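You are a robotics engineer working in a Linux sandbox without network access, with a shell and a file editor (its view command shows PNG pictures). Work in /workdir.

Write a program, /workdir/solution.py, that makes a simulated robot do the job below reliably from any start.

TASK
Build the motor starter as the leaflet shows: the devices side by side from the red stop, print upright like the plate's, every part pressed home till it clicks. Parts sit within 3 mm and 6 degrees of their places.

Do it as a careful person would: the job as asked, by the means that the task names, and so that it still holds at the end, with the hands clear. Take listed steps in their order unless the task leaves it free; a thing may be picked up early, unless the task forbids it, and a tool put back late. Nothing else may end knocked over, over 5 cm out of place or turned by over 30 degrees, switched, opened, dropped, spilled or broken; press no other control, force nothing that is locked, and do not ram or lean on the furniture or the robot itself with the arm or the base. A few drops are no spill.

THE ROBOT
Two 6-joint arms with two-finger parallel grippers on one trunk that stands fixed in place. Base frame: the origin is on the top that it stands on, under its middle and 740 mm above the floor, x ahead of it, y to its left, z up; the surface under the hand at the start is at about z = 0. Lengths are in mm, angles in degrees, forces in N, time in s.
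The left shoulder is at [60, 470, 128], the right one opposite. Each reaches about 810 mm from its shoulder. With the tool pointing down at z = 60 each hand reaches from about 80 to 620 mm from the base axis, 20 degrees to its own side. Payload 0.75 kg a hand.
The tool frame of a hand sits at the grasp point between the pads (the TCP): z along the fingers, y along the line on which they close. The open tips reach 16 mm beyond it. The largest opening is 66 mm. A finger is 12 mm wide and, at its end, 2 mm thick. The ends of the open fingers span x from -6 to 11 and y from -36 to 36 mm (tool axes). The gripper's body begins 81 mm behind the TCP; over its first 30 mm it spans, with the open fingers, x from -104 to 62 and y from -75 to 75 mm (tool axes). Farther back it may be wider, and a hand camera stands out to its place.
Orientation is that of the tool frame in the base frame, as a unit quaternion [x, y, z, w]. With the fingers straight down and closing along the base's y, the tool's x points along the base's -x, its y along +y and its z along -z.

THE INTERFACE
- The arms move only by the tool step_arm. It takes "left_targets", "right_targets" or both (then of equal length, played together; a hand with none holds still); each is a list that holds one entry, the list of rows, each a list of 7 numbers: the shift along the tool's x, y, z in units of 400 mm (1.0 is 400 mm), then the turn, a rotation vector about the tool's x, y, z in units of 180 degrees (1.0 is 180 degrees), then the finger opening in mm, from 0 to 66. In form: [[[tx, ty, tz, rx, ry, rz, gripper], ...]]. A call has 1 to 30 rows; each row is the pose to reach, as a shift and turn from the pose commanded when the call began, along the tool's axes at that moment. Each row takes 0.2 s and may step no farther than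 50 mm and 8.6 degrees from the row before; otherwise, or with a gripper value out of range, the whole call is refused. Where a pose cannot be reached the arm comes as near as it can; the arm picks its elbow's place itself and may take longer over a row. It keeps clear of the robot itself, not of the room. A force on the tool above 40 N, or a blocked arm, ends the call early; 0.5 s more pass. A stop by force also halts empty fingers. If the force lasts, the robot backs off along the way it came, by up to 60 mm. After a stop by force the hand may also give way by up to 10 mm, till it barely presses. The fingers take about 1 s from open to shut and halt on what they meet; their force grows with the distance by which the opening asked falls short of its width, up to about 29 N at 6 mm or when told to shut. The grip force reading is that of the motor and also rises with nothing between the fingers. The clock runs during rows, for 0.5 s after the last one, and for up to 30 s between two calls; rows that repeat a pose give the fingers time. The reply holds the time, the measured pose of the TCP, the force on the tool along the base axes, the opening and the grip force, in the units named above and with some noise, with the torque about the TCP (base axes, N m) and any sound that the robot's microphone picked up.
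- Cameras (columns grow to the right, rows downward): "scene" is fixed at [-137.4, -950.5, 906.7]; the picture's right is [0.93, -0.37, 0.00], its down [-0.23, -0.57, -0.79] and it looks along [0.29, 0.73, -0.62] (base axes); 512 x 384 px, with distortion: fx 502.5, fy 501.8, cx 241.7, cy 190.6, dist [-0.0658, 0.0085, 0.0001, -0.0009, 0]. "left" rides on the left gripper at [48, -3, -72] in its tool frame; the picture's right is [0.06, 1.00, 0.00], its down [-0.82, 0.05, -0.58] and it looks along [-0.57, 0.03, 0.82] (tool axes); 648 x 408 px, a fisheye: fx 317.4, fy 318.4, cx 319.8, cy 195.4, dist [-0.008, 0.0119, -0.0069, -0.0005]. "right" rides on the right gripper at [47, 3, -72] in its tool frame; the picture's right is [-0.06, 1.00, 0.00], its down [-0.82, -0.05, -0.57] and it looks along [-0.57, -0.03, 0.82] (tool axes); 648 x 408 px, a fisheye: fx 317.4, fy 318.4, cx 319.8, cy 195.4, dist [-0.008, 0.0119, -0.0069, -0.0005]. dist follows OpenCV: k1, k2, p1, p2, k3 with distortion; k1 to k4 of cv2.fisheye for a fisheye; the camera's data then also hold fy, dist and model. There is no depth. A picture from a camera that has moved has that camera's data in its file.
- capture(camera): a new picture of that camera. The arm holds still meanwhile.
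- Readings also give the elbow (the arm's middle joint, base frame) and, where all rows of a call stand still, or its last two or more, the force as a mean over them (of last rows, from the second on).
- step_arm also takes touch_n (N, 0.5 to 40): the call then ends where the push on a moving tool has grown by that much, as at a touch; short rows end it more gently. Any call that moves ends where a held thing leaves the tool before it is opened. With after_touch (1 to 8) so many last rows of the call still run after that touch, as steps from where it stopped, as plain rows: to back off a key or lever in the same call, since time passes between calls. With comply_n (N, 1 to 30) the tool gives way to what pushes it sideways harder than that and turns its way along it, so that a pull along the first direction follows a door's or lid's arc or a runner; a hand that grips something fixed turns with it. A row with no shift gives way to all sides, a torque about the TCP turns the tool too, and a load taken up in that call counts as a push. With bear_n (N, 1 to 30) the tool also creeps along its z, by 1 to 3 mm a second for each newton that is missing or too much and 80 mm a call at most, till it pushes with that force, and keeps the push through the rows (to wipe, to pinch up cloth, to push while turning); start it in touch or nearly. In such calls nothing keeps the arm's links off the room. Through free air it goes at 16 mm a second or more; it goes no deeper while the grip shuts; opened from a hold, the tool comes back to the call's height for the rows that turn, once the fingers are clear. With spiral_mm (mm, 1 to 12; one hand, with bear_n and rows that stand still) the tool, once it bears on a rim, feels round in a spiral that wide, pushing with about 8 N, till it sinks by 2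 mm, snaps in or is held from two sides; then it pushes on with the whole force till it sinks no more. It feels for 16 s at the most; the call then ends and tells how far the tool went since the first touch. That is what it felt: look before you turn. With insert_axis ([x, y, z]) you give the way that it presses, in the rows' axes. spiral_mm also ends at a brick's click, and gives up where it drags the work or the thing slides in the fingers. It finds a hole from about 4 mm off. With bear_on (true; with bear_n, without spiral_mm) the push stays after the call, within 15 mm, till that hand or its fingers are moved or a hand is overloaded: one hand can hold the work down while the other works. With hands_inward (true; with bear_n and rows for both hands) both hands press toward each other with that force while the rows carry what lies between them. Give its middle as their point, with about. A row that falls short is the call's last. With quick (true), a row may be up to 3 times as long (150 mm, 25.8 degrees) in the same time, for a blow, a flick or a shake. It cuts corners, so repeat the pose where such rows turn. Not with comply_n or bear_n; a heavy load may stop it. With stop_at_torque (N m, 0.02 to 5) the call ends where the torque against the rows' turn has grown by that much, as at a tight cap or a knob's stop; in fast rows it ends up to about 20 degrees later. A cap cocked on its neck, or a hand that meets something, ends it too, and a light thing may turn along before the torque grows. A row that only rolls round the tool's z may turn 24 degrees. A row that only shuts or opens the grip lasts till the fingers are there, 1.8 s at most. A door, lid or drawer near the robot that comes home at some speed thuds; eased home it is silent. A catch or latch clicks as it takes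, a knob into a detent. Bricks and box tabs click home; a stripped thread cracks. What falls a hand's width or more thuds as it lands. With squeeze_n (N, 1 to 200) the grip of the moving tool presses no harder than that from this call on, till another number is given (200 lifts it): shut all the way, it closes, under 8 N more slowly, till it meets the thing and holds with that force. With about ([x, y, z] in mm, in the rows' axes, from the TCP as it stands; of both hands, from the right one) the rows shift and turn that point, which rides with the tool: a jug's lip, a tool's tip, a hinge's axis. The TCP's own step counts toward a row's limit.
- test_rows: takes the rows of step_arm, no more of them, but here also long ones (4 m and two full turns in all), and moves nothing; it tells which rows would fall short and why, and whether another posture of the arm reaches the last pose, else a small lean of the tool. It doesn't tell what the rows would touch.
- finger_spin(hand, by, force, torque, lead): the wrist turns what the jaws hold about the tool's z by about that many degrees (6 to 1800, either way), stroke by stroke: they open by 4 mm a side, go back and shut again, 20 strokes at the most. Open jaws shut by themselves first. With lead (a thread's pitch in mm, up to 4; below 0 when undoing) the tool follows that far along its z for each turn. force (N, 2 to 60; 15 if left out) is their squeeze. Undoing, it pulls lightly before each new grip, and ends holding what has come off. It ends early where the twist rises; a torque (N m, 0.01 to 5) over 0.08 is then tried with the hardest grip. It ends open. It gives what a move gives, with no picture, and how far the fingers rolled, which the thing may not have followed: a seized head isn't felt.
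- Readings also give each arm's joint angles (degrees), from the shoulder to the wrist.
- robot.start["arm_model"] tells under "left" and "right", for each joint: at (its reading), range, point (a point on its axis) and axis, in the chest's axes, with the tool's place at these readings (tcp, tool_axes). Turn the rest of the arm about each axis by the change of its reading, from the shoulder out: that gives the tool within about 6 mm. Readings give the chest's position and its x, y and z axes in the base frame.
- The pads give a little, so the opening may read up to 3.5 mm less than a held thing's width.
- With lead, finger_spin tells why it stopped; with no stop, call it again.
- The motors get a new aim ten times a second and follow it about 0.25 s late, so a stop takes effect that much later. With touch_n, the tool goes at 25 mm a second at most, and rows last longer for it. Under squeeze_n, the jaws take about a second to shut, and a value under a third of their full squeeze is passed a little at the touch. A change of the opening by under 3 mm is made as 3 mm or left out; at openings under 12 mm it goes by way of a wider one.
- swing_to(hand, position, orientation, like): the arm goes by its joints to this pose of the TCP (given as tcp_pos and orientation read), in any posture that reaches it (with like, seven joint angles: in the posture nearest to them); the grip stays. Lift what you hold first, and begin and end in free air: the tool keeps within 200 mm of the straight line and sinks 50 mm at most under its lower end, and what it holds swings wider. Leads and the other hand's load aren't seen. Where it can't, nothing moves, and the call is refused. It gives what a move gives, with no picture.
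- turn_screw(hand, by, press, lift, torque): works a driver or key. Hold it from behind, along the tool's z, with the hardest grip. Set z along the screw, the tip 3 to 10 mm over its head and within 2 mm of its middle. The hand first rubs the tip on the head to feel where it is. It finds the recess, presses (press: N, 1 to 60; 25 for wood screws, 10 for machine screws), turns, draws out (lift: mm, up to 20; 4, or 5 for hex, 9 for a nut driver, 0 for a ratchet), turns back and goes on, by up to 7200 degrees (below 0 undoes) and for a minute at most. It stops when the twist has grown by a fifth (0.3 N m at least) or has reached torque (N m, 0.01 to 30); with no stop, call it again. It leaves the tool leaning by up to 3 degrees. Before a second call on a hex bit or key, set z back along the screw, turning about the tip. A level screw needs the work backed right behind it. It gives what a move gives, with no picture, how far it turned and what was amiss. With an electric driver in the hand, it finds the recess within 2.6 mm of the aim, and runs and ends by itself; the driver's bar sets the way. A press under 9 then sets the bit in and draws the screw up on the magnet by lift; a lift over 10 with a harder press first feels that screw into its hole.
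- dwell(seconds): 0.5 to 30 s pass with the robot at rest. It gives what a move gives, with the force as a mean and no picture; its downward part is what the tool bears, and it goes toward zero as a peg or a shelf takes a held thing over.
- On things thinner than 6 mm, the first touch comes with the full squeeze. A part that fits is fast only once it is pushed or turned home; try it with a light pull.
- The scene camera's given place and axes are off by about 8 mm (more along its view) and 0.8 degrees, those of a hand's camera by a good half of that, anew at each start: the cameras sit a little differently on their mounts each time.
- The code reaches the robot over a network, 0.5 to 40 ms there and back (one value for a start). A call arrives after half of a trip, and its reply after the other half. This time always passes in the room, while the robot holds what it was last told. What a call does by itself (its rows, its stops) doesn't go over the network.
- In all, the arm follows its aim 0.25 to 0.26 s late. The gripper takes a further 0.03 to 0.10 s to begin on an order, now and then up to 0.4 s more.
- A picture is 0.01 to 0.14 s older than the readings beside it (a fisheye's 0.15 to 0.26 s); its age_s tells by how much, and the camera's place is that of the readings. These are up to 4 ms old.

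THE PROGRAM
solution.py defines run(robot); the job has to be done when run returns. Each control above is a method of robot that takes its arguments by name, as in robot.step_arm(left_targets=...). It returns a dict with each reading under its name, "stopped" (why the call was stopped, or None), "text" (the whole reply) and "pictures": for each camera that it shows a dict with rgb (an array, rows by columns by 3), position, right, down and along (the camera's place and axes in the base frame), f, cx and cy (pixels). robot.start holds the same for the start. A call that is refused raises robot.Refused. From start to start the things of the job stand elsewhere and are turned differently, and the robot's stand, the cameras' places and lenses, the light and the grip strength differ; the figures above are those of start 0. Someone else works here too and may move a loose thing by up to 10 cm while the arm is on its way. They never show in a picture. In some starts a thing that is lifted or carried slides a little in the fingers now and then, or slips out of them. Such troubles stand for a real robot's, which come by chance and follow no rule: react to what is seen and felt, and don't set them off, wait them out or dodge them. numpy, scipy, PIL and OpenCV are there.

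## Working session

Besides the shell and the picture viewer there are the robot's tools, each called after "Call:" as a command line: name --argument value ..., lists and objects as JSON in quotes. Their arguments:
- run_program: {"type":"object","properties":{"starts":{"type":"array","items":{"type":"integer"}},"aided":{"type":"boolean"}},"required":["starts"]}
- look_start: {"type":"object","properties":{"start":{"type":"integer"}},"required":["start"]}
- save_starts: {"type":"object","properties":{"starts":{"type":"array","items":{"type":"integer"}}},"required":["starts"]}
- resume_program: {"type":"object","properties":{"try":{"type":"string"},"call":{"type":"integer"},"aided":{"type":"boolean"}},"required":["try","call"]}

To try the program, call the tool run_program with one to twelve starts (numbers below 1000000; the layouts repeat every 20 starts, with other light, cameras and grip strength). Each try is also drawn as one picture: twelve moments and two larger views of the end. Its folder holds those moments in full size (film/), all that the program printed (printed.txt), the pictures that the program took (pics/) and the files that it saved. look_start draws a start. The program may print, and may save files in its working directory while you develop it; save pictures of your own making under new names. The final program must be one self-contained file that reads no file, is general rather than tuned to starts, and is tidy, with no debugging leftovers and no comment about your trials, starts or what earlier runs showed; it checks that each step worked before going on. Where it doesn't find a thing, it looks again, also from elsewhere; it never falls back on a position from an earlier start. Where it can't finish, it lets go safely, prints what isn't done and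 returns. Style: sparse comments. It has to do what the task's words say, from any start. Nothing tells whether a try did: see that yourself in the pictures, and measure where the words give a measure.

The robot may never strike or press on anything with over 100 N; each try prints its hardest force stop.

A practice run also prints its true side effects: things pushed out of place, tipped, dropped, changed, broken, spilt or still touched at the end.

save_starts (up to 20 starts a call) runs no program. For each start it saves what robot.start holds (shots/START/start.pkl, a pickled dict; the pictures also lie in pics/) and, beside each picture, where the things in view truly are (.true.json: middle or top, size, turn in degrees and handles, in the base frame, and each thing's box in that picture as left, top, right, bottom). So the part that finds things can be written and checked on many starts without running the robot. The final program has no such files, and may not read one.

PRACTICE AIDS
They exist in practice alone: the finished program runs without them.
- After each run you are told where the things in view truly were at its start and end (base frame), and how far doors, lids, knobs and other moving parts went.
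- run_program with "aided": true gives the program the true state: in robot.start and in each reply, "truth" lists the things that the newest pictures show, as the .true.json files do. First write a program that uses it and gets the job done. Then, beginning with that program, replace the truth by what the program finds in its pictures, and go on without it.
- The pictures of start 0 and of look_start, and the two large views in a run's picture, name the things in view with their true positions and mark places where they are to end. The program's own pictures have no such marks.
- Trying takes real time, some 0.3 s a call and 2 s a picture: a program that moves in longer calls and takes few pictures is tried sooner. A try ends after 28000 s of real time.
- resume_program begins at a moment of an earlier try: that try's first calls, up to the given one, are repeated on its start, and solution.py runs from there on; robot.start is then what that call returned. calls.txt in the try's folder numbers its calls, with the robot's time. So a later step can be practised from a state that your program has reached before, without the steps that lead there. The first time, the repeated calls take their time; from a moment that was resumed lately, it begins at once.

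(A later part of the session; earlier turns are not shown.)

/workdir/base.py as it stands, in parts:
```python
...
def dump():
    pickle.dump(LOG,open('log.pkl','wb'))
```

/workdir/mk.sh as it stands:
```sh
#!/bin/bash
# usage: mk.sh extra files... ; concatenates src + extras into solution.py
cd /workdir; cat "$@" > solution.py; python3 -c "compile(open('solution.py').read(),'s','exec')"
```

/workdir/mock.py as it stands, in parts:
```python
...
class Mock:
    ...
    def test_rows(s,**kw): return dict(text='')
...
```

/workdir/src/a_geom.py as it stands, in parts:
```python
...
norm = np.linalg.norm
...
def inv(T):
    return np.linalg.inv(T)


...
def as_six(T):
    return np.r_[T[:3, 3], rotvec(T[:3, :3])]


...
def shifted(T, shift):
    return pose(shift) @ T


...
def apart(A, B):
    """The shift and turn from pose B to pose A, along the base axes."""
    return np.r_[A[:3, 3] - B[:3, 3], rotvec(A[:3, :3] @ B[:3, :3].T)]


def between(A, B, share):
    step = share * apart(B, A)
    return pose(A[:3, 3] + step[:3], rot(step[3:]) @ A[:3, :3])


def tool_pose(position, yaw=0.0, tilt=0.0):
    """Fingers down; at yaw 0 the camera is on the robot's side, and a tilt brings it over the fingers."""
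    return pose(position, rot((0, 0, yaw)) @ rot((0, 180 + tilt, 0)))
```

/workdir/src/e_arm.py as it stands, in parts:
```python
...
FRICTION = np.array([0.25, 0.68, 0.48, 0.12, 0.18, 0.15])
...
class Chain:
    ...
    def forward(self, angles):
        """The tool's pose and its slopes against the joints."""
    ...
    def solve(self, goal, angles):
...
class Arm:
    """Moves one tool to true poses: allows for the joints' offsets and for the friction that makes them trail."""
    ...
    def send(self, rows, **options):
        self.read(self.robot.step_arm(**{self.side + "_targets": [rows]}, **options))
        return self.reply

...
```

Call:
run_program --starts '[0,3,8,18,1,5]' --aided true

```text
start 0: the program ran to its end; ended at 258 s after 171 calls; force stops 0; side effects: none; picture: runs/006_start0/film.png
truly, at the start (base frame, mm): circuit breaker middle [240.0, 358.0, 44.0], turned -87.0 degrees; fuse holder middle [240.0, 283.0, 43.0], turned -94.0 degrees; rail contactor middle [240.0, 212.0, 42.0], turned -88.0 degrees; blue timer middle [370.0, 369.0, 42.0], turned -92.0 degrees; relay socket middle [370.0, 307.0, 27.0], turned -85.0 degrees; grey terminal middle [237.0, -243.0, 31.0], turned -93.0 degrees; grey terminal middle [232.0, -295.0, 31.0], turned -100.0 degrees; grey terminal middle [226.0, -346.0, 31.0], turned -94.0 degrees; blue terminal middle [221.0, -400.0, 31.0], turned -98.0 degrees; earth terminal middle [322.0, -252.0, 31.0], turned -91.0 degrees; end stop middle [316.0, -307.0, 27.0], turned -93.0 degrees; fuse carrier middle [310.0, -366.0, 19.0], turned -92.0 degrees; auxiliary block middle [370.0, 225.0, 20.0], turned -86.0 degrees; orange relay middle [401.0, -291.0, 25.0], turned -92.0 degrees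; yellow marker middle [392.0, -375.0, 19.0], turned -92.0 degrees; mounting plate middle [270.0, -25.0, 24.0], turned -90.0 degrees
truly, at the end (base frame, mm): circuit breaker middle [240.0, 358.0, 44.0], turned -87.0 degrees; fuse holder middle [240.0, 283.0, 43.0], turned -94.0 degrees; rail contactor middle [240.0, 212.0, 42.0], turned -88.0 degrees; blue timer middle [370.0, 369.0, 42.0], turned -92.0 degrees; relay socket middle [370.0, 307.0, 27.0], turned -85.0 degrees; grey terminal middle [237.0, -243.0, 31.0], turned -93.0 degrees; grey terminal middle [232.0, -295.0, 31.0], turned -100.0 degrees; grey terminal middle [226.0, -346.0, 31.0], turned -94.0 degrees; blue terminal middle [221.0, -400.0, 31.0], turned -98.0 degrees; earth terminal middle [322.0, -252.0, 31.0], turned -91.0 degrees; end stop middle [316.0, -307.0, 27.0], turned -93.0 degrees; fuse carrier middle [310.0, -366.0, 19.0], turned -92.0 degrees; auxiliary block middle [370.0, 225.0, 20.0], turned -86.0 degrees; orange relay middle [401.0, -291.0, 25.0], turned -92.0 degrees; yellow marker middle [392.0, -375.0, 19.0], turned -92.0 degrees; switchgear kit board middle [308.0, 287.0, 4.0], turned -90.0 degrees
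 mm and 3.0 degrees; another posture of the arm reaches the last pose)
right 270 33 90 right hand would fall short: row 1 (row 1: the arm is stretched; short by 11.0 mm and 3.0 degrees; another posture of the arm reaches the last pose)
right 270 33 -90 right hand would fall short: row 1 (row 1: the arm is stretched; short by 8.0 mm and 2.0 degrees; another posture of the arm reaches the last pose)
right 270 60 78 right hand would fall short: row 1, 2 (row 1: the arm is stretched; short by 49.0 mm and 11.0 degrees; another posture of the arm reaches the last pose)
right 270 60 90 right hand would fall short: row 1, 2 (row 1: the arm is stretched; short by 49.0 mm and 12.0 degrees; another posture of the arm reaches the last pose)
right 270 60 -90 right hand would fall short: row 1, 2 (row 1: the arm is stretched; short by 34.0 mm and 8.0 degrees; another posture of the arm reaches the last pose)
left 188 365 78 left hand would fall short: row 2 (row 2: the arm would meet the robot's body; short by 9.0 mm and 0.0 degrees; no clear posture reaches the last pose from here; it does with the tool turned by [3.0, 15.0, 0.0] degrees about the base axes)
left 188 365 90 every row is in reach
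left 188 365 -90 every row is in reach
left 270 -55 78 left hand would fall short: row 1 (row 1: the arm is stretched; short by 4.0 mm and 1.0 degrees; another posture of the arm reaches the last pose)
left 270 -55 90 left hand would fall short: row 1 (row 1: the arm is stretched; short by 4.0 mm and 1.0 degrees; another posture of the arm reaches the last pose)
left 270 -55 -90 left hand would fall short: row 1 (row 1: the arm is stretched; short by 6.0 mm and 1.0 degrees; another posture of the arm reaches the last pose)
left 270 -100 78 left hand would fall short: row 1, 2 (row 1: the arm is stretched; short by 51.0 mm and 10.0 degrees; no clear posture reaches the last pose from here; it does with the tool turned by [-25.0, -16.0, 0.0] degrees about the base axes)
left 270 -100 90 left hand would fall short: row 1, 2 (row 1: the arm is stretched; short by 53.0 mm and 11.0 degrees; no clear posture reaches the last pose from here; it does with the tool turned by [-21.0, -21.0, 0.0] degrees about the base axes)
left 270 -100 -90 left hand would fall short: row 1, 2 (row 1: the arm is stretched; short by 69.0 mm and 15.0 degrees; no clear posture reaches the last pose from here; it does with the tool turned by [-21.0, -21.0, 0.0] degrees about the base axes)
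183.3958716392517

start 3: the program ran to its end; ended at 256 s after 171 calls; force stops 0; side effects: none; picture: runs/006_start3/film.png
truly, at the start (base frame, mm): circuit breaker middle [243.0, 337.0, 44.0], turned -83.0 degrees; fuse holder middle [248.0, 262.0, 43.0], turned -90.0 degrees; rail contactor middle [253.0, 191.0, 42.0], turned -84.0 degrees; blue timer middle [372.0, 357.0, 42.0], turned -88.0 degrees; relay socket middle [376.0, 295.0, 27.0], turned -81.0 degrees; grey terminal middle [213.0, -244.0, 31.0], turned -90.0 degrees; grey terminal middle [210.0, -296.0, 31.0], turned -97.0 degrees; grey terminal middle [208.0, -347.0, 31.0], turned -91.0 degrees; blue terminal middle [205.0, -401.0, 31.0], turned -95.0 degrees; earth terminal middle [298.0, -248.0, 31.0], turned -88.0 degrees; end stop middle [295.0, -303.0, 27.0], turned -90.0 degrees; fuse carrier middle [292.0, -363.0, 19.0], turned -89.0 degrees; auxiliary block middle [382.0, 213.0, 20.0], turned -82.0 degrees; orange relay middle [379.0, -282.0, 25.0], turned -89.0 degrees; yellow marker middle [375.0, -367.0, 19.0], turned -89.0 degrees; mounting plate middle [270.0, -25.0, 24.0], turned -90.0 degrees
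truly, at the end (base frame, mm): circuit breaker middle [243.0, 337.0, 44.0], turned -83.0 degrees; fuse holder middle [248.0, 262.0, 43.0], turned -90.0 degrees; rail contactor middle [253.0, 191.0, 42.0], turned -84.0 degrees; blue timer middle [372.0, 357.0, 42.0], turned -88.0 degrees; relay socket middle [376.0, 295.0, 27.0], turned -81.0 degrees; grey terminal middle [213.0, -244.0, 31.0], turned -90.0 degrees; grey terminal middle [210.0, -296.0, 31.0], turned -97.0 degrees; grey terminal middle [208.0, -347.0, 31.0], turned -91.0 degrees; blue terminal middle [205.0, -401.0, 31.0], turned -95.0 degrees; earth terminal middle [298.0, -248.0, 31.0], turned -88.0 degrees; end stop middle [295.0, -303.0, 27.0], turned -90.0 degrees; fuse carrier middle [292.0, -363.0, 19.0], turned -89.0 degrees; auxiliary block middle [382.0, 213.0, 20.0], turned -82.0 degrees; orange relay middle [379.0, -282.0, 25.0], turned -89.0 degrees; yellow marker middle [375.0, -367.0, 19.0], turned -89.0 degrees; terminal kit board middle [289.0, -328.0, 4.0], turned -93.0 degrees
mm and 3.0 degrees; another posture of the arm reaches the last pose)
right 270 33 90 right hand would fall short: row 1 (row 1: the arm is stretched; short by 11.0 mm and 3.0 degrees; another posture of the arm reaches the last pose)
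right 270 33 -90 right hand would fall short: row 1 (row 1: the arm is stretched; short by 8.0 mm and 2.0 degrees; another posture of the arm reaches the last pose)
right 270 60 78 right hand would fall short: row 1, 2 (row 1: the arm is stretched; short by 48.0 mm and 10.0 degrees; another posture of the arm reaches the last pose)
right 270 60 90 right hand would fall short: row 1, 2 (row 1: the arm is stretched; short by 49.0 mm and 12.0 degrees; another posture of the arm reaches the last pose)
right 270 60 -90 right hand would fall short: row 1, 2 (row 1: the arm is stretched; short by 34.0 mm and 8.0 degrees; another posture of the arm reaches the last pose)
left 188 365 78 left hand would fall short: row 2 (row 2: the arm would meet the robot's body; short by 5.0 mm and 0.0 degrees; no clear posture reaches the last pose from here; it does with the tool turned by [-8.0, 13.0, 0.0] degrees about the base axes)
left 188 365 90 every row is in reach
left 188 365 -90 every row is in reach
left 270 -55 78 left hand would fall short: row 1 (row 1: the arm is stretched; short by 7.0 mm and 1.0 degrees; another posture of the arm reaches the last pose)
left 270 -55 90 left hand would fall short: row 1 (row 1: the arm is stretched; short by 6.0 mm and 1.0 degrees; another posture of the arm reaches the last pose)
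left 270 -55 -90 left hand would fall short: row 1 (row 1: the arm is stretched; short by 9.0 mm and 2.0 degrees; another posture of the arm reaches the last pose)
left 270 -100 78 left hand would fall short: row 1, 2 (row 1: the arm is stretched; short by 54.0 mm and 11.0 degrees; no clear posture reaches the last pose from here; it does with the tool turned by [-25.0, -16.0, 0.0] degrees about the base axes)
left 270 -100 90 left hand would fall short: row 1, 2 (row 1: the arm is stretched; short by 54.0 mm and 11.0 degrees; no clear posture reaches the last pose from here; it does with the tool turned by [-21.0, -21.0, 0.0] degrees about the base axes)
left 270 -100 -90 left hand would fall short: row 1, 2 (row 1: the arm is stretched; short by 71.0 mm and 15.0 degrees; no clear posture reaches the last pose from here; it does with the tool turned by [-21.0, -21.0, 0.0] degrees about the base axes)
187.3493549823761

start 8: the program ran to its end; ended at 261 s after 171 calls; force stops 0; side effects: none; picture: runs/006_start8/film.png
truly, at the start (base frame, mm): circuit breaker middle [225.0, 350.0, 44.0], turned -84.0 degrees; fuse holder middle [229.0, 275.0, 43.0], turned -91.0 degrees; rail contactor middle [233.0, 204.0, 42.0], turned -85.0 degrees; blue timer middle [354.0, 369.0, 42.0], turned -89.0 degrees; relay socket middle [358.0, 307.0, 27.0], turned -82.0 degrees; grey terminal middle [218.0, -256.0, 31.0], turned -96.0 degrees; grey terminal middle [210.0, -308.0, 31.0], turned -103.0 degrees; grey terminal middle [201.0, -359.0, 31.0], turned -97.0 degrees; blue terminal middle [193.0, -412.0, 31.0], turned -101.0 degrees; earth terminal middle [302.0, -270.0, 31.0], turned -94.0 degrees; end stop middle [293.0, -324.0, 27.0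], turned -96.0 degrees; fuse carrier middle [284.0, -384.0, 19.0], turned -95.0 degrees; auxiliary block middle [362.0, 225.0, 20.0], turned -83.0 degrees; orange relay middle [379.0, -313.0, 25.0], turned -95.0 degrees; yellow marker middle [366.0, -397.0, 19.0], turned -95.0 degrees; mounting plate middle [270.0, -25.0, 24.0], turned -90.0 degrees
truly, at the end (base frame, mm): circuit breaker middle [225.0, 350.0, 44.0], turned -84.0 degrees; fuse holder middle [229.0, 275.0, 43.0], turned -91.0 degrees; rail contactor middle [233.0, 204.0, 42.0], turned -85.0 degrees; blue timer middle [354.0, 369.0, 42.0], turned -89.0 degrees; relay socket middle [358.0, 307.0, 27.0], turned -82.0 degrees; grey terminal middle [218.0, -256.0, 31.0], turned -96.0 degrees; grey terminal middle [210.0, -308.0, 31.0], turned -103.0 degrees; grey terminal middle [201.0, -359.0, 31.0], turned -97.0 degrees; blue terminal middle [193.0, -412.0, 31.0], turned -101.0 degrees; earth terminal middle [302.0, -270.0, 31.0], turned -94.0 degrees; end stop middle [293.0, -324.0, 27.0], turned -96.0 degrees; fuse carrier middle [284.0, -384.0, 19.0], turned -95.0 degrees; auxiliary block middle [362.0, 225.0, 20.0], turned -83.0 degrees; orange relay middle [379.0, -313.0, 25.0], turned -95.0 degrees; yellow marker middle [366.0, -397.0, 19.0], turned -95.0 degrees; switchgear kit board middle [297.0, 284.0, 4.0], turned -87.0 degrees
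m and 2.0 degrees; another posture of the arm reaches the last pose)
right 270 33 90 right hand would fall short: row 1 (row 1: the arm is stretched; short by 9.0 mm and 2.0 degrees; another posture of the arm reaches the last pose)
right 270 33 -90 right hand would fall short: row 1 (row 1: the arm is stretched; short by 6.0 mm and 2.0 degrees; another posture of the arm reaches the last pose)
right 270 60 78 right hand would fall short: row 1, 2 (row 1: the arm is stretched; short by 46.0 mm and 10.0 degrees; another posture of the arm reaches the last pose)
right 270 60 90 right hand would fall short: row 1, 2 (row 1: the arm is stretched; short by 47.0 mm and 11.0 degrees; another posture of the arm reaches the last pose)
right 270 60 -90 right hand would fall short: row 1, 2 (row 1: the arm is stretched; short by 33.0 mm and 8.0 degrees; another posture of the arm reaches the last pose)
left 188 365 78 left hand would fall short: row 2 (row 2: the arm would meet the robot's body; short by 6.0 mm and 0.0 degrees; no clear posture reaches the last pose from here; it does with the tool turned by [-8.0, 13.0, 0.0] degrees about the base axes)
left 188 365 90 every row is in reach
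left 188 365 -90 every row is in reach
left 270 -55 78 left hand would fall short: row 1 (row 1: the arm is stretched; short by 6.0 mm and 1.0 degrees; another posture of the arm reaches the last pose)
left 270 -55 90 left hand would fall short: row 1 (row 1: the arm is stretched; short by 7.0 mm and 2.0 degrees; another posture of the arm reaches the last pose)
left 270 -55 -90 left hand would fall short: row 1 (row 1: the arm is stretched; short by 10.0 mm and 2.0 degrees; another posture of the arm reaches the last pose)
left 270 -100 78 left hand would fall short: row 1, 2 (row 1: the arm is stretched; short by 54.0 mm and 11.0 degrees; no clear posture reaches the last pose from here; it does with the tool turned by [-25.0, -16.0, 0.0] degrees about the base axes)
left 270 -100 90 left hand would fall short: row 1, 2 (row 1: the arm is stretched; short by 55.0 mm and 12.0 degrees; no clear posture reaches the last pose from here; it does with the tool turned by [-21.0, -21.0, 0.0] degrees about the base axes)
left 270 -100 -90 left hand would fall short: row 1, 2 (row 1: the arm is stretched; short by 71.0 mm and 15.0 degrees; no clear posture reaches the last pose from here; it does with the tool turned by [-21.0, -21.0, 0.0] degrees about the base axes)
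185.06600332260132

start 18: the program ran to its end; ended at 262 s after 171 calls; force stops 0; side effects: none; picture: runs/006_start18/film.png
truly, at the start (base frame, mm): circuit breaker middle [254.0, 360.0, 44.0], turned -88.0 degrees; fuse holder middle [253.0, 285.0, 43.0], turned -95.0 degrees; rail contactor middle [252.0, 214.0, 42.0], turned -89.0 degrees; blue timer middle [385.0, 371.0, 42.0], turned -93.0 degrees; relay socket middle [384.0, 309.0, 27.0], turned -86.0 degrees; grey terminal middle [224.0, -247.0, 31.0], turned -90.0 degrees; grey terminal middle [221.0, -299.0, 31.0], turned -97.0 degrees; grey terminal middle [218.0, -351.0, 31.0], turned -91.0 degrees; blue terminal middle [215.0, -405.0, 31.0], turned -95.0 degrees; earth terminal middle [308.0, -252.0, 31.0], turned -88.0 degrees; end stop middle [305.0, -307.0, 27.0], turned -90.0 degrees; fuse carrier middle [302.0, -367.0, 19.0], turned -89.0 degrees; auxiliary block middle [383.0, 227.0, 20.0], turned -87.0 degrees; orange relay middle [390.0, -287.0, 25.0], turned -89.0 degrees; yellow marker middle [385.0, -371.0, 19.0], turned -89.0 degrees; mounting plate middle [270.0, -25.0, 24.0], turned -90.0 degrees
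truly, at the end (base frame, mm): circuit breaker middle [254.0, 360.0, 44.0], turned -88.0 degrees; fuse holder middle [253.0, 285.0, 43.0], turned -95.0 degrees; rail contactor middle [252.0, 214.0, 42.0], turned -89.0 degrees; blue timer middle [385.0, 371.0, 42.0], turned -93.0 degrees; relay socket middle [384.0, 309.0, 27.0], turned -86.0 degrees; grey terminal middle [224.0, -247.0, 31.0], turned -90.0 degrees; grey terminal middle [221.0, -299.0, 31.0], turned -97.0 degrees; grey terminal middle [218.0, -351.0, 31.0], turned -91.0 degrees; blue terminal middle [215.0, -405.0, 31.0], turned -95.0 degrees; earth terminal middle [308.0, -252.0, 31.0], turned -88.0 degrees; end stop middle [305.0, -307.0, 27.0], turned -90.0 degrees; fuse carrier middle [302.0, -367.0, 19.0], turned -89.0 degrees; auxiliary block middle [383.0, 227.0, 20.0], turned -87.0 degrees; orange relay middle [390.0, -287.0, 25.0], turned -89.0 degrees; yellow marker middle [385.0, -371.0, 19.0], turned -89.0 degrees; switchgear kit board middle [321.0, 289.0, 4.0], turned -91.0 degrees
mm and 2.0 degrees; another posture of the arm reaches the last pose)
right 270 33 90 right hand would fall short: row 1 (row 1: the arm is stretched; short by 9.0 mm and 2.0 degrees; another posture of the arm reaches the last pose)
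right 270 33 -90 right hand would fall short: row 1 (row 1: the arm is stretched; short by 7.0 mm and 2.0 degrees; another posture of the arm reaches the last pose)
right 270 60 78 right hand would fall short: row 1, 2 (row 1: the arm is stretched; short by 46.0 mm and 10.0 degrees; another posture of the arm reaches the last pose)
right 270 60 90 right hand would fall short: row 1, 2 (row 1: the arm is stretched; short by 47.0 mm and 11.0 degrees; another posture of the arm reaches the last pose)
right 270 60 -90 right hand would fall short: row 1, 2 (row 1: the arm is stretched; short by 33.0 mm and 8.0 degrees; another posture of the arm reaches the last pose)
left 188 365 78 left hand would fall short: row 2 (row 2: the arm would meet the robot's body; short by 8.0 mm and 0.0 degrees; no clear posture reaches the last pose from here; it does with the tool turned by [-8.0, 13.0, 0.0] degrees about the base axes)
left 188 365 90 every row is in reach
left 188 365 -90 every row is in reach
left 270 -55 78 left hand would fall short: row 1 (row 1: the arm is stretched; short by 6.0 mm and 1.0 degrees; another posture of the arm reaches the last pose)
left 270 -55 90 left hand would fall short: row 1 (row 1: the arm is stretched; short by 6.0 mm and 1.0 degrees; another posture of the arm reaches the last pose)
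left 270 -55 -90 left hand would fall short: row 1 (row 1: the arm is stretched; short by 9.0 mm and 2.0 degrees; another posture of the arm reaches the last pose)
left 270 -100 78 left hand would fall short: row 1, 2 (row 1: the arm is stretched; short by 55.0 mm and 11.0 degrees; no clear posture reaches the last pose from here; it does with the tool turned by [-25.0, -16.0, 0.0] degrees about the base axes)
left 270 -100 90 left hand would fall short: row 1, 2 (row 1: the arm is stretched; short by 54.0 mm and 11.0 degrees; no clear posture reaches the last pose from here; it does with the tool turned by [-21.0, -21.0, 0.0] degrees about the base axes)
left 270 -100 -90 left hand would fall short: row 1, 2 (row 1: the arm is stretched; short by 72.0 mm and 16.0 degrees; no clear posture reaches the last pose from here; it does with the tool turned by [-21.0, -21.0, 0.0] degrees about the base axes)
188.51637482643127

start 1: the program ran to its end; ended at 261 s after 171 calls; force stops 0; side effects: none; picture: runs/006_start1/film.png
truly, at the start (base frame, mm): circuit breaker middle [188.0, 358.0, 44.0], turned -80.0 degrees; fuse holder middle [197.0, 284.0, 43.0], turned -87.0 degrees; rail contactor middle [205.0, 213.0, 42.0], turned -81.0 degrees; blue timer middle [316.0, 385.0, 42.0], turned -85.0 degrees; relay socket middle [323.0, 324.0, 27.0], turned -78.0 degrees; grey terminal middle [240.0, -246.0, 31.0], turned -89.0 degrees; grey terminal middle [238.0, -298.0, 31.0], turned -96.0 degrees; grey terminal middle [235.0, -350.0, 31.0], turned -90.0 degrees; blue terminal middle [233.0, -404.0, 31.0], turned -94.0 degrees; earth terminal middle [325.0, -250.0, 31.0], turned -87.0 degrees; end stop middle [322.0, -305.0, 27.0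], turned -89.0 degrees; fuse carrier middle [320.0, -365.0, 19.0], turned -88.0 degrees; auxiliary block middle [333.0, 242.0, 20.0], turned -79.0 degrees; orange relay middle [406.0, -283.0, 25.0], turned -88.0 degrees; yellow marker middle [403.0, -368.0, 19.0], turned -88.0 degrees; mounting plate middle [270.0, -25.0, 24.0], turned -90.0 degrees
truly, at the end (base frame, mm): circuit breaker middle [188.0, 358.0, 44.0], turned -80.0 degrees; fuse holder middle [197.0, 284.0, 43.0], turned -87.0 degrees; rail contactor middle [205.0, 213.0, 42.0], turned -81.0 degrees; blue timer middle [316.0, 385.0, 42.0], turned -85.0 degrees; relay socket middle [323.0, 324.0, 27.0], turned -78.0 degrees; grey terminal middle [240.0, -246.0, 31.0], turned -89.0 degrees; grey terminal middle [238.0, -298.0, 31.0], turned -96.0 degrees; grey terminal middle [235.0, -350.0, 31.0], turned -90.0 degrees; blue terminal middle [233.0, -404.0, 31.0], turned -94.0 degrees; earth terminal middle [325.0, -250.0, 31.0], turned -87.0 degrees; end stop middle [322.0, -305.0, 27.0], turned -89.0 degrees; fuse carrier middle [320.0, -365.0, 19.0], turned -88.0 degrees; auxiliary block middle [333.0, 242.0, 20.0], turned -79.0 degrees; orange relay middle [406.0, -283.0, 25.0], turned -88.0 degrees; yellow marker middle [403.0, -368.0, 19.0], turned -88.0 degrees; terminal kit board middle [316.0, -330.0, 4.0], turned -92.0 degrees
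0 mm and 2.0 degrees; another posture of the arm reaches the last pose)
right 270 33 90 right hand would fall short: row 1 (row 1: the arm is stretched; short by 8.0 mm and 2.0 degrees; another posture of the arm reaches the last pose)
right 270 33 -90 right hand would fall short: row 1 (row 1: the arm is stretched; short by 6.0 mm and 1.0 degrees; another posture of the arm reaches the last pose)
right 270 60 78 right hand would fall short: row 1, 2 (row 1: the arm is stretched; short by 46.0 mm and 10.0 degrees; another posture of the arm reaches the last pose)
right 270 60 90 right hand would fall short: row 1, 2 (row 1: the arm is stretched; short by 47.0 mm and 11.0 degrees; another posture of the arm reaches the last pose)
right 270 60 -90 right hand would fall short: row 1, 2 (row 1: the arm is stretched; short by 33.0 mm and 8.0 degrees; another posture of the arm reaches the last pose)
left 188 365 78 left hand would fall short: row 2 (row 2: the arm would meet the robot's body; short by 9.0 mm and 0.0 degrees; no clear posture reaches the last pose from here; it does with the tool turned by [3.0, 15.0, 0.0] degrees about the base axes)
left 188 365 90 every row is in reach
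left 188 365 -90 every row is in reach
left 270 -55 78 left hand would fall short: row 1 (row 1: the arm is stretched; short by 5.0 mm and 1.0 degrees; another posture of the arm reaches the last pose)
left 270 -55 90 left hand would fall short: row 1 (row 1: the arm is stretched; short by 5.0 mm and 1.0 degrees; another posture of the arm reaches the last pose)
left 270 -55 -90 left hand would fall short: row 1 (row 1: the arm is stretched; short by 7.0 mm and 2.0 degrees; another posture of the arm reaches the last pose)
left 270 -100 78 left hand would fall short: row 1, 2 (row 1: the arm is stretched; short by 53.0 mm and 10.0 degrees; no clear posture reaches the last pose from here; it does with the tool turned by [-25.0, -16.0, 0.0] degrees about the base axes)
left 270 -100 90 left hand would fall short: row 1, 2 (row 1: the arm is stretched; short by 53.0 mm and 11.0 degrees; no clear posture reaches the last pose from here; it does with the tool turned by [-21.0, -21.0, 0.0] degrees about the base axes)
left 270 -100 -90 left hand would fall short: row 1, 2 (row 1: the arm is stretched; short by 71.0 mm and 15.0 degrees; no clear posture reaches the last pose from here; it does with the tool turned by [-21.0, -21.0, 0.0] degrees about the base axes)
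191.7911558151245

start 5: the program ran to its end; ended at 255 s after 171 calls; force stops 0; side effects: none; picture: runs/006_start5/film.png
truly, at the start (base frame, mm): circuit breaker middle [200.0, 363.0, 44.0], turned -83.0 degrees; fuse holder middle [206.0, 289.0, 43.0], turned -90.0 degrees; rail contactor middle [212.0, 218.0, 42.0], turned -84.0 degrees; blue timer middle [329.0, 385.0, 42.0], turned -88.0 degrees; relay socket middle [334.0, 324.0, 27.0], turned -81.0 degrees; grey terminal middle [230.0, -255.0, 31.0], turned -87.0 degrees; grey terminal middle [230.0, -307.0, 31.0], turned -94.0 degrees; grey terminal middle [230.0, -359.0, 31.0], turned -88.0 degrees; blue terminal middle [230.0, -413.0, 31.0], turned -92.0 degrees; earth terminal middle [315.0, -255.0, 31.0], turned -85.0 degrees; end stop middle [315.0, -310.0, 27.0], turned -87.0 degrees; fuse carrier middle [315.0, -370.0, 19.0], turned -86.0 degrees; auxiliary block middle [340.0, 242.0, 20.0], turned -82.0 degrees; orange relay middle [398.0, -285.0, 25.0], turned -86.0 degrees; yellow marker middle [398.0, -370.0, 19.0], turned -86.0 degrees; mounting plate middle [270.0, -25.0, 24.0], turned -90.0 degrees
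truly, at the end (base frame, mm): circuit breaker middle [200.0, 363.0, 44.0], turned -83.0 degrees; fuse holder middle [206.0, 289.0, 43.0], turned -90.0 degrees; rail contactor middle [212.0, 218.0, 42.0], turned -84.0 degrees; blue timer middle [329.0, 385.0, 42.0], turned -88.0 degrees; relay socket middle [334.0, 324.0, 27.0], turned -81.0 degrees; grey terminal middle [230.0, -255.0, 31.0], turned -87.0 degrees; grey terminal middle [230.0, -307.0, 31.0], turned -94.0 degrees; grey terminal middle [230.0, -359.0, 31.0], turned -88.0 degrees; blue terminal middle [230.0, -413.0, 31.0], turned -92.0 degrees; earth terminal middle [315.0, -255.0, 31.0], turned -85.0 degrees; end stop middle [315.0, -310.0, 27.0], turned -87.0 degrees; fuse carrier middle [315.0, -370.0, 19.0], turned -86.0 degrees; auxiliary block middle [340.0, 242.0, 20.0], turned -82.0 degrees; orange relay middle [398.0, -285.0, 25.0], turned -86.0 degrees; yellow marker middle [398.0, -370.0, 19.0], turned -86.0 degrees; switchgear kit board middle [274.0, 299.0, 4.0], turned -86.0 degrees
mm and 2.0 degrees; another posture of the arm reaches the last pose)
right 270 33 90 right hand would fall short: row 1 (row 1: the arm is stretched; short by 10.0 mm and 2.0 degrees; another posture of the arm reaches the last pose)
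right 270 33 -90 right hand would fall short: row 1 (row 1: the arm is stretched; short by 7.0 mm and 2.0 degrees; another posture of the arm reaches the last pose)
right 270 60 78 right hand would fall short: row 1, 2 (row 1: the arm is stretched; short by 48.0 mm and 10.0 degrees; another posture of the arm reaches the last pose)
right 270 60 90 right hand would fall short: row 1, 2 (row 1: the arm is stretched; short by 48.0 mm and 12.0 degrees; another posture of the arm reaches the last pose)
right 270 60 -90 right hand would fall short: row 1, 2 (row 1: the arm is stretched; short by 34.0 mm and 8.0 degrees; another posture of the arm reaches the last pose)
left 188 365 78 left hand would fall short: row 2 (row 2: the arm would meet the robot's body; short by 7.0 mm and 0.0 degrees; no clear posture reaches the last pose from here; it does with the tool turned by [3.0, 15.0, 0.0] degrees about the base axes)
left 188 365 90 every row is in reach
left 188 365 -90 every row is in reach
left 270 -55 78 left hand would fall short: row 1 (row 1: the arm is stretched; short by 5.0 mm and 1.0 degrees; another posture of the arm reaches the last pose)
left 270 -55 90 left hand would fall short: row 1 (row 1: the arm is stretched; short by 5.0 mm and 1.0 degrees; another posture of the arm reaches the last pose)
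left 270 -55 -90 left hand would fall short: row 1 (row 1: the arm is stretched; short by 6.0 mm and 1.0 degrees; another posture of the arm reaches the last pose)
left 270 -100 78 left hand would fall short: row 1, 2 (row 1: the arm is stretched; short by 54.0 mm and 10.0 degrees; no clear posture reaches the last pose from here; it does with the tool turned by [-25.0, -16.0, 0.0] degrees about the base axes)
left 270 -100 90 left hand would fall short: row 1, 2 (row 1: the arm is stretched; short by 53.0 mm and 11.0 degrees; no clear posture reaches the last pose from here; it does with the tool turned by [-21.0, -21.0, 0.0] degrees about the base axes)
left 270 -100 -90 left hand would fall short: row 1, 2 (row 1: the arm is stretched; short by 71.0 mm and 15.0 degrees; no clear posture reaches the last pose from here; it does with the tool turned by [-21.0, -21.0, 0.0] degrees about the base axes)
180.74304628372192
```

```bash
cd /workdir; grep wind runs/006_start0/printed.txt | cut -c1-210; echo; grep wind runs/006_start18/printed.txt | cut -c1-210 | sed -n '1,4p;9,12p'; grep -E "^right (193|215|191|150) " runs/006_start0/printed.txt | cut -c1-250; grep "reach'" runs/006_start*/printed.txt | head -5
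```

```text
left [-0.54 -2.89 -2.18] [0.55 0.99 0.6 ] [-0.13  0.8   0.31  0.1   0.05 -0.07] wind [ 1.27 -0.62  1.89 -0.46 -0.16 -0.07] again [ 1.36  1.3  -2.19] [ 1.35  1.07 -1.8 ]
left [ 1.61 -0.62 -1.57] [ 0.32  2.35 -0.89] [ 0.64 -2.04  2.61 -0.46 -0.19  0.  ] wind [-2.08 -1.83 -0.41  0.14  0.05  0.01] again [-0.87  1.86 -0.8 ] [-0.67  1.76 -0.41]
left [2.18 0.84 2.31] [ 1.07  2.76 -0.91] [ 2.38 -0.35 -2.3  -0.04 -0.04  0.02] wind [ 3.37  0.64  0.49 -0.03 -0.01  0.29] again [-0.22 -1.73  0.  ] [-0.51 -1.33  0.31]
left [-1.55 -0.08 -5.11] [-1.36 -0.55  2.79] [-1.05 -0.78  3.19 -0.38 -0.21 -0.12] wind [-0.04 -1.6   4.5  -0.44 -0.21 -0.06] again [-0.54 -0.38 -0.12] [-0.04 -1.27 -0.79]
left [-0.69  3.17  3.08] [ 0.72 -0.82 -2.91] [-0.09  1.   -1.82  0.42  0.18  0.21] wind [ 0.    0.2  -3.51  0.31 -0.    0.33] again [ 0.8  -2.9   4.29] [ 0.69 -2.68  4.09]
left [-0.48  1.86 -1.3 ] [-0.28  0.99  1.21] [ 0.24 -0.65  0.79 -0.07  0.06 -0.14] wind [ 0.75 -2.46 -3.01 -0.33  0.03 -0.01] again [-0.26  0.04  0.7 ] [-0.26 -0.03  0.71]
left [1.29 0.76 0.9 ] [0.61 1.16 2.48] [ 1.02  0.16 -0.69 -0.08 -0.06  0.2 ] wind [ 0.53  0.16 -1.31  0.07  0.12  0.14] again [ 0.01  0.08 -0.5 ] [ 0.02 -0.23 -0.11]
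left [-0.49 -0.3   2.6 ] [-0.78 -1.45 -0.8 ] [-1.74  0.56  0.09  0.21  0.09 -0.19] wind [ 0.25 -1.43  0.8  -0.3  -0.14 -0.3 ] again [-0.85  1.53 -0.6 ] [-0.55  1.04 -0.21]
right [-0.97 -0.54 -0.99] [ 0.02  0.57 -0.3 ] [-0.59  0.44  0.1  -0.02  0.07  0.1 ] wind [ 0.6  -0.14  0.01 -0.08  0.03 -0.13] again [-0.39  0.44  0.31] [-0.37  0.66  0.6 ]
right [0.15 0.9  0.49] [-0.77 -2.08  0.09] [-0.07  0.58 -0.38 -0.1   0.1  -0.02] wind [ 0.25  1.72 -0.32  0.09 -0.11  0.1 ] again [ 0.21  0.11 -0.1 ] [ 0.22  0.08 -0.07]
right [1.2  0.47 1.12] [-2.12 -3.92 -1.98] [ 1.99  1.99  0.71  0.25 -0.21 -0.27] wind [ 0.98  3.29  1.81  0.39 -0.31 -0.11] again [-1.23 -0.83  0.61] [-1.04 -0.64  0.81]
right [-0.84 -1.04  1.21] [-1.01 -0.41 -1.81] [ 1.    1.58  1.09  0.18 -0.18  0.17] wind [-0.09  0.95  0.4  -0.   -0.07  0.16] again [ 0.79 -1.44 -0.29] [ 0.6  -1.02 -0.08]
right [-0.32 -2.48 -0.1 ] [ 1.67  0.3  -0.8 ] [-0.34  0.19  0.31 -0.09  0.08  0.1 ] wind [-0.63  0.81 -1.21 -0.01 -0.17  0.2 ] again [ 1.16 -0.01  1.5 ] [ 1.16 -0.09  1.6 ]
right [-0.32  0.89  1.2 ] [-0.05  0.51  0.1 ] [-0.73 -0.89 -0.81  0.08  0.09  0.09] wind [-0.21 -1.88  1.62 -0.36  0.17 -0.3 ] again [ 0.74  0.03 -0.67] [ 0.17  0.43 -0.09]
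right [ 0.82 -0.59 -1.39] [-0.11 -2.38 -1.09] [ 0.81  0.82  0.71  0.18 -0.06  0.11] wind [ 0.87 -1.08  0.39 -0.08 -0.06 -0.12] again [1.97 3.48 0.11] [1.87 3.39 0.1 ]
right [-1.61 -2.95 -4.27] [-0.66  0.17 -1.08] [ 1.39  2.09  1.79  0.28 -0.35  0.01] wind [-1.93 -1.13  0.21 -0.23  0.05  0.12] again [0.29 2.86 0.6 ] [0.38 2.86 0.69]

left [ 0.56 -0.74 -6.01] [-0.54  1.16  2.29] [-0.33  0.35  2.19 -0.24 -0.15  0.13] wind [ 1.18 -1.63  4.08 -0.64 -0.31  0.04] again [-0.12  0.05 -1.62] [-0.02  0.03 -1.5 ]
left [-0.18 -0.46 -1.89] [-0.87  1.01  1.48] [ 0.02 -0.96  2.8  -0.33 -0.18 -0.06] wind [-0.98  0.26 -0.82  0.14  0.04 -0.11] again [-0.16 -1.47  1.49] [-0.16 -1.47  1.59]
left [0.11 0.16 1.2 ] [ 0.18  0.15 -1.41] [ 0.88 -1.46  0.58 -0.32 -0.16 -0.11] wind [ 0.57  0.24 -3.2   0.19  0.04 -0.09] again [ 0.15 -0.23  0.99] [-0.03 -0.07  1.08]
left [-0.43 -0.8  -2.12] [-0.83  0.2   0.88] [-0.85  0.33  1.7  -0.22 -0.11 -0.16] wind [ 1.05 -0.2   5.2  -0.36 -0.2  -0.2 ] again [-0.34  0.59 -2.4 ] [-0.33  0.47 -1.7 ]
right [ 1.95 -0.03 -0.2 ] [-0.36 -0.11  0.4 ] [ 0.64  0.61  0.29  0.21 -0.21 -0.01] wind [-1.35 -1.15 -0.71 -0.13  0.07 -0.09] again [ 0.92 -1.21  0.3 ] [ 1.12 -0.81  0.7 ]
right [ 2.24 -2.49  0.5 ] [-1.67  1.41 -0.41] [ 0.55  1.15  0.28  0.14  0.04 -0.09] wind [ 0.94  0.1   0.8   0.19 -0.15 -0.18] again [-1.23 -0.08  0.47] [-1.15 -0.08  0.57]
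right [-0.19 -1.13  0.08] [-0.27  0.58 -1.2 ] [ 0.31  0.07  0.1   0.1  -0.15 -0.03] wind [-1.11 -1.45 -0.99 -0.59  0.3   0.19] again [0.41 1.67 0.59] [0.12 1.8  0.89]
right [-0.47 -0.2   0.58] [0.81 1.68 0.38] [-0.2  -0.43 -0.51  0.04  0.01 -0.1 ] wind [-0.1  -2.4  -0.63 -0.34  0.12 -0.14] again [1.32 1.08 0.38] [1.41 1.08 0.48]
right 193 -414 78 right hand would fall short: row 2 (row 2: the arm would meet the robot's body; short by 42.0 mm and 0.0 degrees; no clear posture reaches the last pose from here)
right 193 -414 90 right hand would fall short: row 2 (row 2: the arm would meet the robot's body; short by 42.0 mm and 0.0 degrees; no clear posture reaches the last pose from here)
right 193 -414 -90 right hand would fall short: row 2 (row 2: the arm would meet the robot's body; short by 42.0 mm and 0.0 degrees; no clear posture reaches the last pose from here)
right 193 -400 78 right hand would fall short: row 2 (row 2: the arm would meet the robot's body; short by 31.0 mm and 0.0 degrees; no clear posture reaches the last pose from here; it does with the tool turned by [6.0, 29.0, 0.0] degrees about the b
right 193 -400 90 right hand would fall short: row 2 (row 2: the arm would meet the robot's body; short by 40.0 mm and 0.0 degrees; no clear posture reaches the last pose from here)
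right 193 -400 -90 right hand would fall short: row 2 (row 2: the arm would meet the robot's body; short by 31.0 mm and 0.0 degrees; no clear posture reaches the last pose from here)
right 215 -405 78 every row is in reach
right 215 -405 90 every row is in reach
right 215 -405 -90 every row is in reach
right 191 -350 78 every row is in reach
right 191 -350 90 every row is in reach
right 191 -350 -90 every row is in reach
right 150 -400 78 right hand would fall short: row 2 (row 2: the arm would meet the robot's body; short by 43.0 mm and 0.0 degrees; no clear posture reaches the last pose from here)
right 150 -400 90 right hand would fall short: row 2 (row 2: the arm would meet the robot's body; short by 42.0 mm and 0.0 degrees; no clear posture reaches the last pose from here)
right 150 -400 -90 right hand would fall short: row 2 (row 2: the arm would meet the robot's body; short by 42.0 mm and 0.0 degrees; no clear posture reaches the last pose from here)
```

```bash
cd /workdir && cat > e5.py <<'EOF'


import pickle, time
LOG=[]
class Raw:
    def __init__(s,A):
        s.A=A; s.cmd=tool_pose(A.reading[:3,3])
    def run(s,aims,**kw):
        rows=[[*map(float,as_six(inv(s.cmd)@a)/(400,400,400,180,180,180)),66.] for a in aims]
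        s.A.send(rows,**kw); s.cmd=aims[-1]
    def go(s,G):
        d=apart(G,s.cmd); n=int(max(norm(d[:3])/35,norm(d[3:])/7))+1
        s.run([between(s.cmd,G,t) for t in np.linspace(0,1,n+1)[1:]])
def run(robot):
    np.set_printoptions(precision=2,suppress=True,linewidth=170)
    A=Arm(robot,'right'); R=Raw(A); rng=np.random.default_rng(2); t0=time.time()
    G=tool_pose((270,-90,110),90,0); R.go(shifted(G,(0,0,60))); R.go(G)
    q0=A.chain.solve(G,A.angles); qc=q0.copy()
    def play(tag,qs):
        nonlocal qc
        b=A.angles.copy(); R.run([A.chain.forward(q)[0] for q in qs]); LOG.append((tag,qc.copy(),np.array(qs),b,A.angles.copy())); qc=qs[-1].copy()
    for k in range(50):
        q=q0+rng.uniform(-1.6,1.6,6); n=(1,4,10)[k%3]
        play(f'ramp{n}',[qc+(q-qc)*t for t in np.linspace(0,1,n+1)[1:]]+[q]*2)
        if k%5==0: play('hold',[q]*10)
    for k in range(60):
        q=q0+rng.uniform(-1,1,6); mode=k%4
        amp=(np.linspace(2.5,0.3,12),np.linspace(2,0.4,26),np.repeat(np.linspace(1.8,0.5,8),2),np.repeat(np.linspace(1.6,0.6,14),2))[mode]
        sg=np.array([(-1)**(i//(1 if mode<2 else 2)) for i in range(len(amp))])
        play(f'dith{mode}',[q+a*FRICTION for a in amp*sg]+[q])
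    pickle.dump(LOG,open('log.pkl','wb'))
    R.go(tool_pose((270,-300,160),90,0)); A.slack[:]=0
    out=[]
    for gap in (66,44,20):
      A.opening=gap; R.A.send([[0,0,0,0,0,0,gap]]*2)
      for yaw,tilt in ((90,0),(90,15),(90,-15),(0,0),(0,15),(-90,15)):
        for y in (-414,):
            ok=[]
            for x in (170,180,190,200,210):
                G=tool_pose((x,y,56),yaw,tilt)
                r=robot.test_rows(right_targets=[A.rows([shifted(G,(0,0,100)),G])]); ok.append(int('every row' in r['text']))
            print(gap,yaw,tilt,y,ok)
    print(time.time()-t0)
EOF
./mk.sh src/a_geom.py src/e_arm.py e5.py && python3 mock.py | tail -2
```

```text
0.9571728706359863
calls 126
```

Call:
run_program --starts '[0,18]'

```text
start 0: the program ran to its end; ended at 419 s after 216 calls; force stops 0; side effects: none; picture: runs/007_start0/film.png
truly, at the start (base frame, mm): circuit breaker middle [240.0, 358.0, 44.0], turned -87.0 degrees; fuse holder middle [240.0, 283.0, 43.0], turned -94.0 degrees; rail contactor middle [240.0, 212.0, 42.0], turned -88.0 degrees; blue timer middle [370.0, 369.0, 42.0], turned -92.0 degrees; relay socket middle [370.0, 307.0, 27.0], turned -85.0 degrees; grey terminal middle [237.0, -243.0, 31.0], turned -93.0 degrees; grey terminal middle [232.0, -295.0, 31.0], turned -100.0 degrees; grey terminal middle [226.0, -346.0, 31.0], turned -94.0 degrees; blue terminal middle [221.0, -400.0, 31.0], turned -98.0 degrees; earth terminal middle [322.0, -252.0, 31.0], turned -91.0 degrees; end stop middle [316.0, -307.0, 27.0], turned -93.0 degrees; fuse carrier middle [310.0, -366.0, 19.0], turned -92.0 degrees; auxiliary block middle [370.0, 225.0, 20.0], turned -86.0 degrees; orange relay middle [401.0, -291.0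, 25.0], turned -92.0 degrees; yellow marker middle [392.0, -375.0, 19.0], turned -92.0 degrees; mounting plate middle [270.0, -25.0, 24.0], turned -90.0 degrees
truly, at the end (base frame, mm): circuit breaker middle [240.0, 358.0, 44.0], turned -87.0 degrees; fuse holder middle [240.0, 283.0, 43.0], turned -94.0 degrees; rail contactor middle [240.0, 212.0, 42.0], turned -88.0 degrees; blue timer middle [370.0, 369.0, 42.0], turned -92.0 degrees; relay socket middle [370.0, 307.0, 27.0], turned -85.0 degrees; grey terminal middle [237.0, -243.0, 31.0], turned -93.0 degrees; grey terminal middle [232.0, -295.0, 31.0], turned -100.0 degrees; grey terminal middle [226.0, -346.0, 31.0], turned -94.0 degrees; blue terminal middle [221.0, -400.0, 31.0], turned -98.0 degrees; earth terminal middle [322.0, -252.0, 31.0], turned -91.0 degrees; end stop middle [316.0, -307.0, 27.0], turned -93.0 degrees; fuse carrier middle [310.0, -366.0, 19.0], turned -92.0 degrees; auxiliary block middle [370.0, 225.0, 20.0], turned -86.0 degrees; orange relay middle [401.0, -291.0, 25.0], turned -92.0 degrees; yellow marker middle [392.0, -375.0, 19.0], turned -92.0 degrees; terminal kit board middle [309.0, -331.0, 4.0], turned -96.0 degrees
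66 90 0 -414 [0, 0, 0, 0, 0]
66 90 15 -414 [0, 0, 0, 0, 0]
66 90 -15 -414 [0, 0, 0, 0, 0]
66 0 0 -414 [0, 0, 1, 1, 1]
66 0 15 -414 [0, 0, 1, 1, 1]
66 -90 15 -414 [0, 0, 0, 0, 0]
44 90 0 -414 [0, 0, 0, 0, 1]
44 90 15 -414 [0, 0, 0, 0, 1]
44 90 -15 -414 [0, 0, 0, 0, 0]
44 0 0 -414 [0, 0, 1, 1, 1]
44 0 15 -414 [0, 0, 1, 1, 1]
44 -90 15 -414 [0, 0, 0, 0, 0]
20 90 0 -414 [0, 0, 0, 1, 1]
20 90 15 -414 [0, 0, 0, 1, 1]
20 90 -15 -414 [0, 0, 0, 1, 1]
20 0 0 -414 [0, 0, 1, 1, 1]
20 0 15 -414 [0, 1, 1, 1, 1]
20 -90 15 -414 [0, 0, 0, 0, 0]
240.42588639259338

start 18: the program ran to its end; ended at 425 s after 216 calls; force stops 0; side effects: none; picture: runs/007_start18/film.png
truly, at the start (base frame, mm): circuit breaker middle [254.0, 360.0, 44.0], turned -88.0 degrees; fuse holder middle [253.0, 285.0, 43.0], turned -95.0 degrees; rail contactor middle [252.0, 214.0, 42.0], turned -89.0 degrees; blue timer middle [385.0, 371.0, 42.0], turned -93.0 degrees; relay socket middle [384.0, 309.0, 27.0], turned -86.0 degrees; grey terminal middle [224.0, -247.0, 31.0], turned -90.0 degrees; grey terminal middle [221.0, -299.0, 31.0], turned -97.0 degrees; grey terminal middle [218.0, -351.0, 31.0], turned -91.0 degrees; blue terminal middle [215.0, -405.0, 31.0], turned -95.0 degrees; earth terminal middle [308.0, -252.0, 31.0], turned -88.0 degrees; end stop middle [305.0, -307.0, 27.0], turned -90.0 degrees; fuse carrier middle [302.0, -367.0, 19.0], turned -89.0 degrees; auxiliary block middle [383.0, 227.0, 20.0], turned -87.0 degrees; orange relay middle [390.0, -287.0, 25.0], turned -89.0 degrees; yellow marker middle [385.0, -371.0, 19.0], turned -89.0 degrees; mounting plate middle [270.0, -25.0, 24.0], turned -90.0 degrees
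truly, at the end (base frame, mm): circuit breaker middle [254.0, 360.0, 44.0], turned -88.0 degrees; fuse holder middle [253.0, 285.0, 43.0], turned -95.0 degrees; rail contactor middle [252.0, 214.0, 42.0], turned -89.0 degrees; blue timer middle [385.0, 371.0, 42.0], turned -93.0 degrees; relay socket middle [384.0, 309.0, 27.0], turned -86.0 degrees; grey terminal middle [224.0, -247.0, 31.0], turned -90.0 degrees; grey terminal middle [221.0, -299.0, 31.0], turned -97.0 degrees; grey terminal middle [218.0, -351.0, 31.0], turned -91.0 degrees; blue terminal middle [215.0, -405.0, 31.0], turned -95.0 degrees; earth terminal middle [308.0, -252.0, 31.0], turned -88.0 degrees; end stop middle [305.0, -307.0, 27.0], turned -90.0 degrees; fuse carrier middle [302.0, -367.0, 19.0], turned -89.0 degrees; auxiliary block middle [383.0, 227.0, 20.0], turned -87.0 degrees; orange relay middle [390.0, -287.0, 25.0], turned -89.0 degrees; yellow marker middle [385.0, -371.0, 19.0], turned -89.0 degrees; terminal kit board middle [299.0, -332.0, 4.0], turned -93.0 degrees
66 90 0 -414 [0, 0, 0, 0, 0]
66 90 15 -414 [0, 0, 0, 0, 0]
66 90 -15 -414 [0, 0, 0, 0, 0]
66 0 0 -414 [0, 0, 1, 1, 1]
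66 0 15 -414 [0, 0, 1, 1, 1]
66 -90 15 -414 [0, 0, 0, 0, 0]
44 90 0 -414 [0, 0, 0, 0, 1]
44 90 15 -414 [0, 0, 0, 0, 1]
44 90 -15 -414 [0, 0, 0, 0, 0]
44 0 0 -414 [0, 0, 1, 1, 1]
44 0 15 -414 [0, 0, 1, 1, 1]
44 -90 15 -414 [0, 0, 0, 0, 0]
20 90 0 -414 [0, 0, 0, 1, 1]
20 90 15 -414 [0, 0, 0, 1, 1]
20 90 -15 -414 [0, 0, 0, 1, 1]
20 0 0 -414 [0, 0, 1, 1, 1]
20 0 15 -414 [0, 1, 1, 1, 1]
20 -90 15 -414 [0, 0, 0, 0, 0]
256.4430055618286
```

```bash
cd /workdir && cat > fr3.py <<'EOF'
import pickle,numpy as np,cv2
np.set_printoptions(precision=2,suppress=True,linewidth=170)
ims=[]
for s in (0,18):
    L=pickle.load(open(f'runs/007_start{s}/log.pkl','rb'))
    for tag in ('dith0','dith1','dith2','dith3'):
        lag=np.array([l[2][-1]-l[4] for l in L if l[0]==tag]); print(s,tag,'mean',lag.mean(0),'std',lag.std(0))
    print('hold creep',np.array([l[4]-l[3] for l in L if l[0]=='hold']).std(0))
    row=[]
    for j in range(5):
        im=np.full((380,380,3),255,np.uint8); cv2.line(im,(190,0),(190,380),(200,200,200)); 
        for v in(-1,-.5,0,.5,1): cv2.line(im,(0,int(190-v*130)),(380,int(190-v*130)),(200,200,200))
        for l in L:
            if l[0][:4]!='ramp': continue
            cv2.circle(im,(int(190+(l[4]-l[3])[j]*70),int(190-(l[2][-1]-l[4])[j]*130)),3,{'ramp1':(0,0,255),'ramp4':(0,160,0),'ramp10':(255,0,0)}[l[0]],-1)
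        cv2.rectangle(im,(0,0),(379,379),(0,0,0)); row.append(im)
    ims.append(np.hstack(row))
cv2.imwrite('tmp/a.png',np.vstack(ims))
EOF
python3 fr3.py
```

```text
0 dith0 mean [ 0.08 -0.06  0.38 -0.05 -1.65  0.67] std [0.08 0.11 0.16 0.07 0.19 0.13]
0 dith1 mean [ 0.1   0.    0.35 -0.06 -1.61  0.53] std [0.08 0.16 0.14 0.1  0.11 0.11]
0 dith2 mean [ 0.06 -0.06  0.34 -0.02 -1.55  0.65] std [0.08 0.14 0.19 0.08 0.2  0.13]
0 dith3 mean [ 0.05 -0.    0.34 -0.   -1.53  0.63] std [0.08 0.09 0.12 0.08 0.17 0.11]
hold creep [0.02 0.04 0.05 0.01 0.05 0.01]
18 dith0 mean [ 0.04 -0.22  0.42 -0.   -1.69  0.59] std [0.04 0.13 0.15 0.12 0.16 0.17]
18 dith1 mean [ 0.06 -0.18  0.49 -0.03 -1.68  0.57] std [0.04 0.07 0.08 0.1  0.12 0.13]
18 dith2 mean [ 0.03 -0.2   0.47 -0.01 -1.66  0.61] std [0.08 0.08 0.11 0.08 0.1  0.09]
18 dith3 mean [ 0.02 -0.19  0.44 -0.02 -1.72  0.62] std [0.06 0.09 0.11 0.08 0.14 0.09]
hold creep [0.01 0.02 0.08 0.03 0.07 0.03]
```

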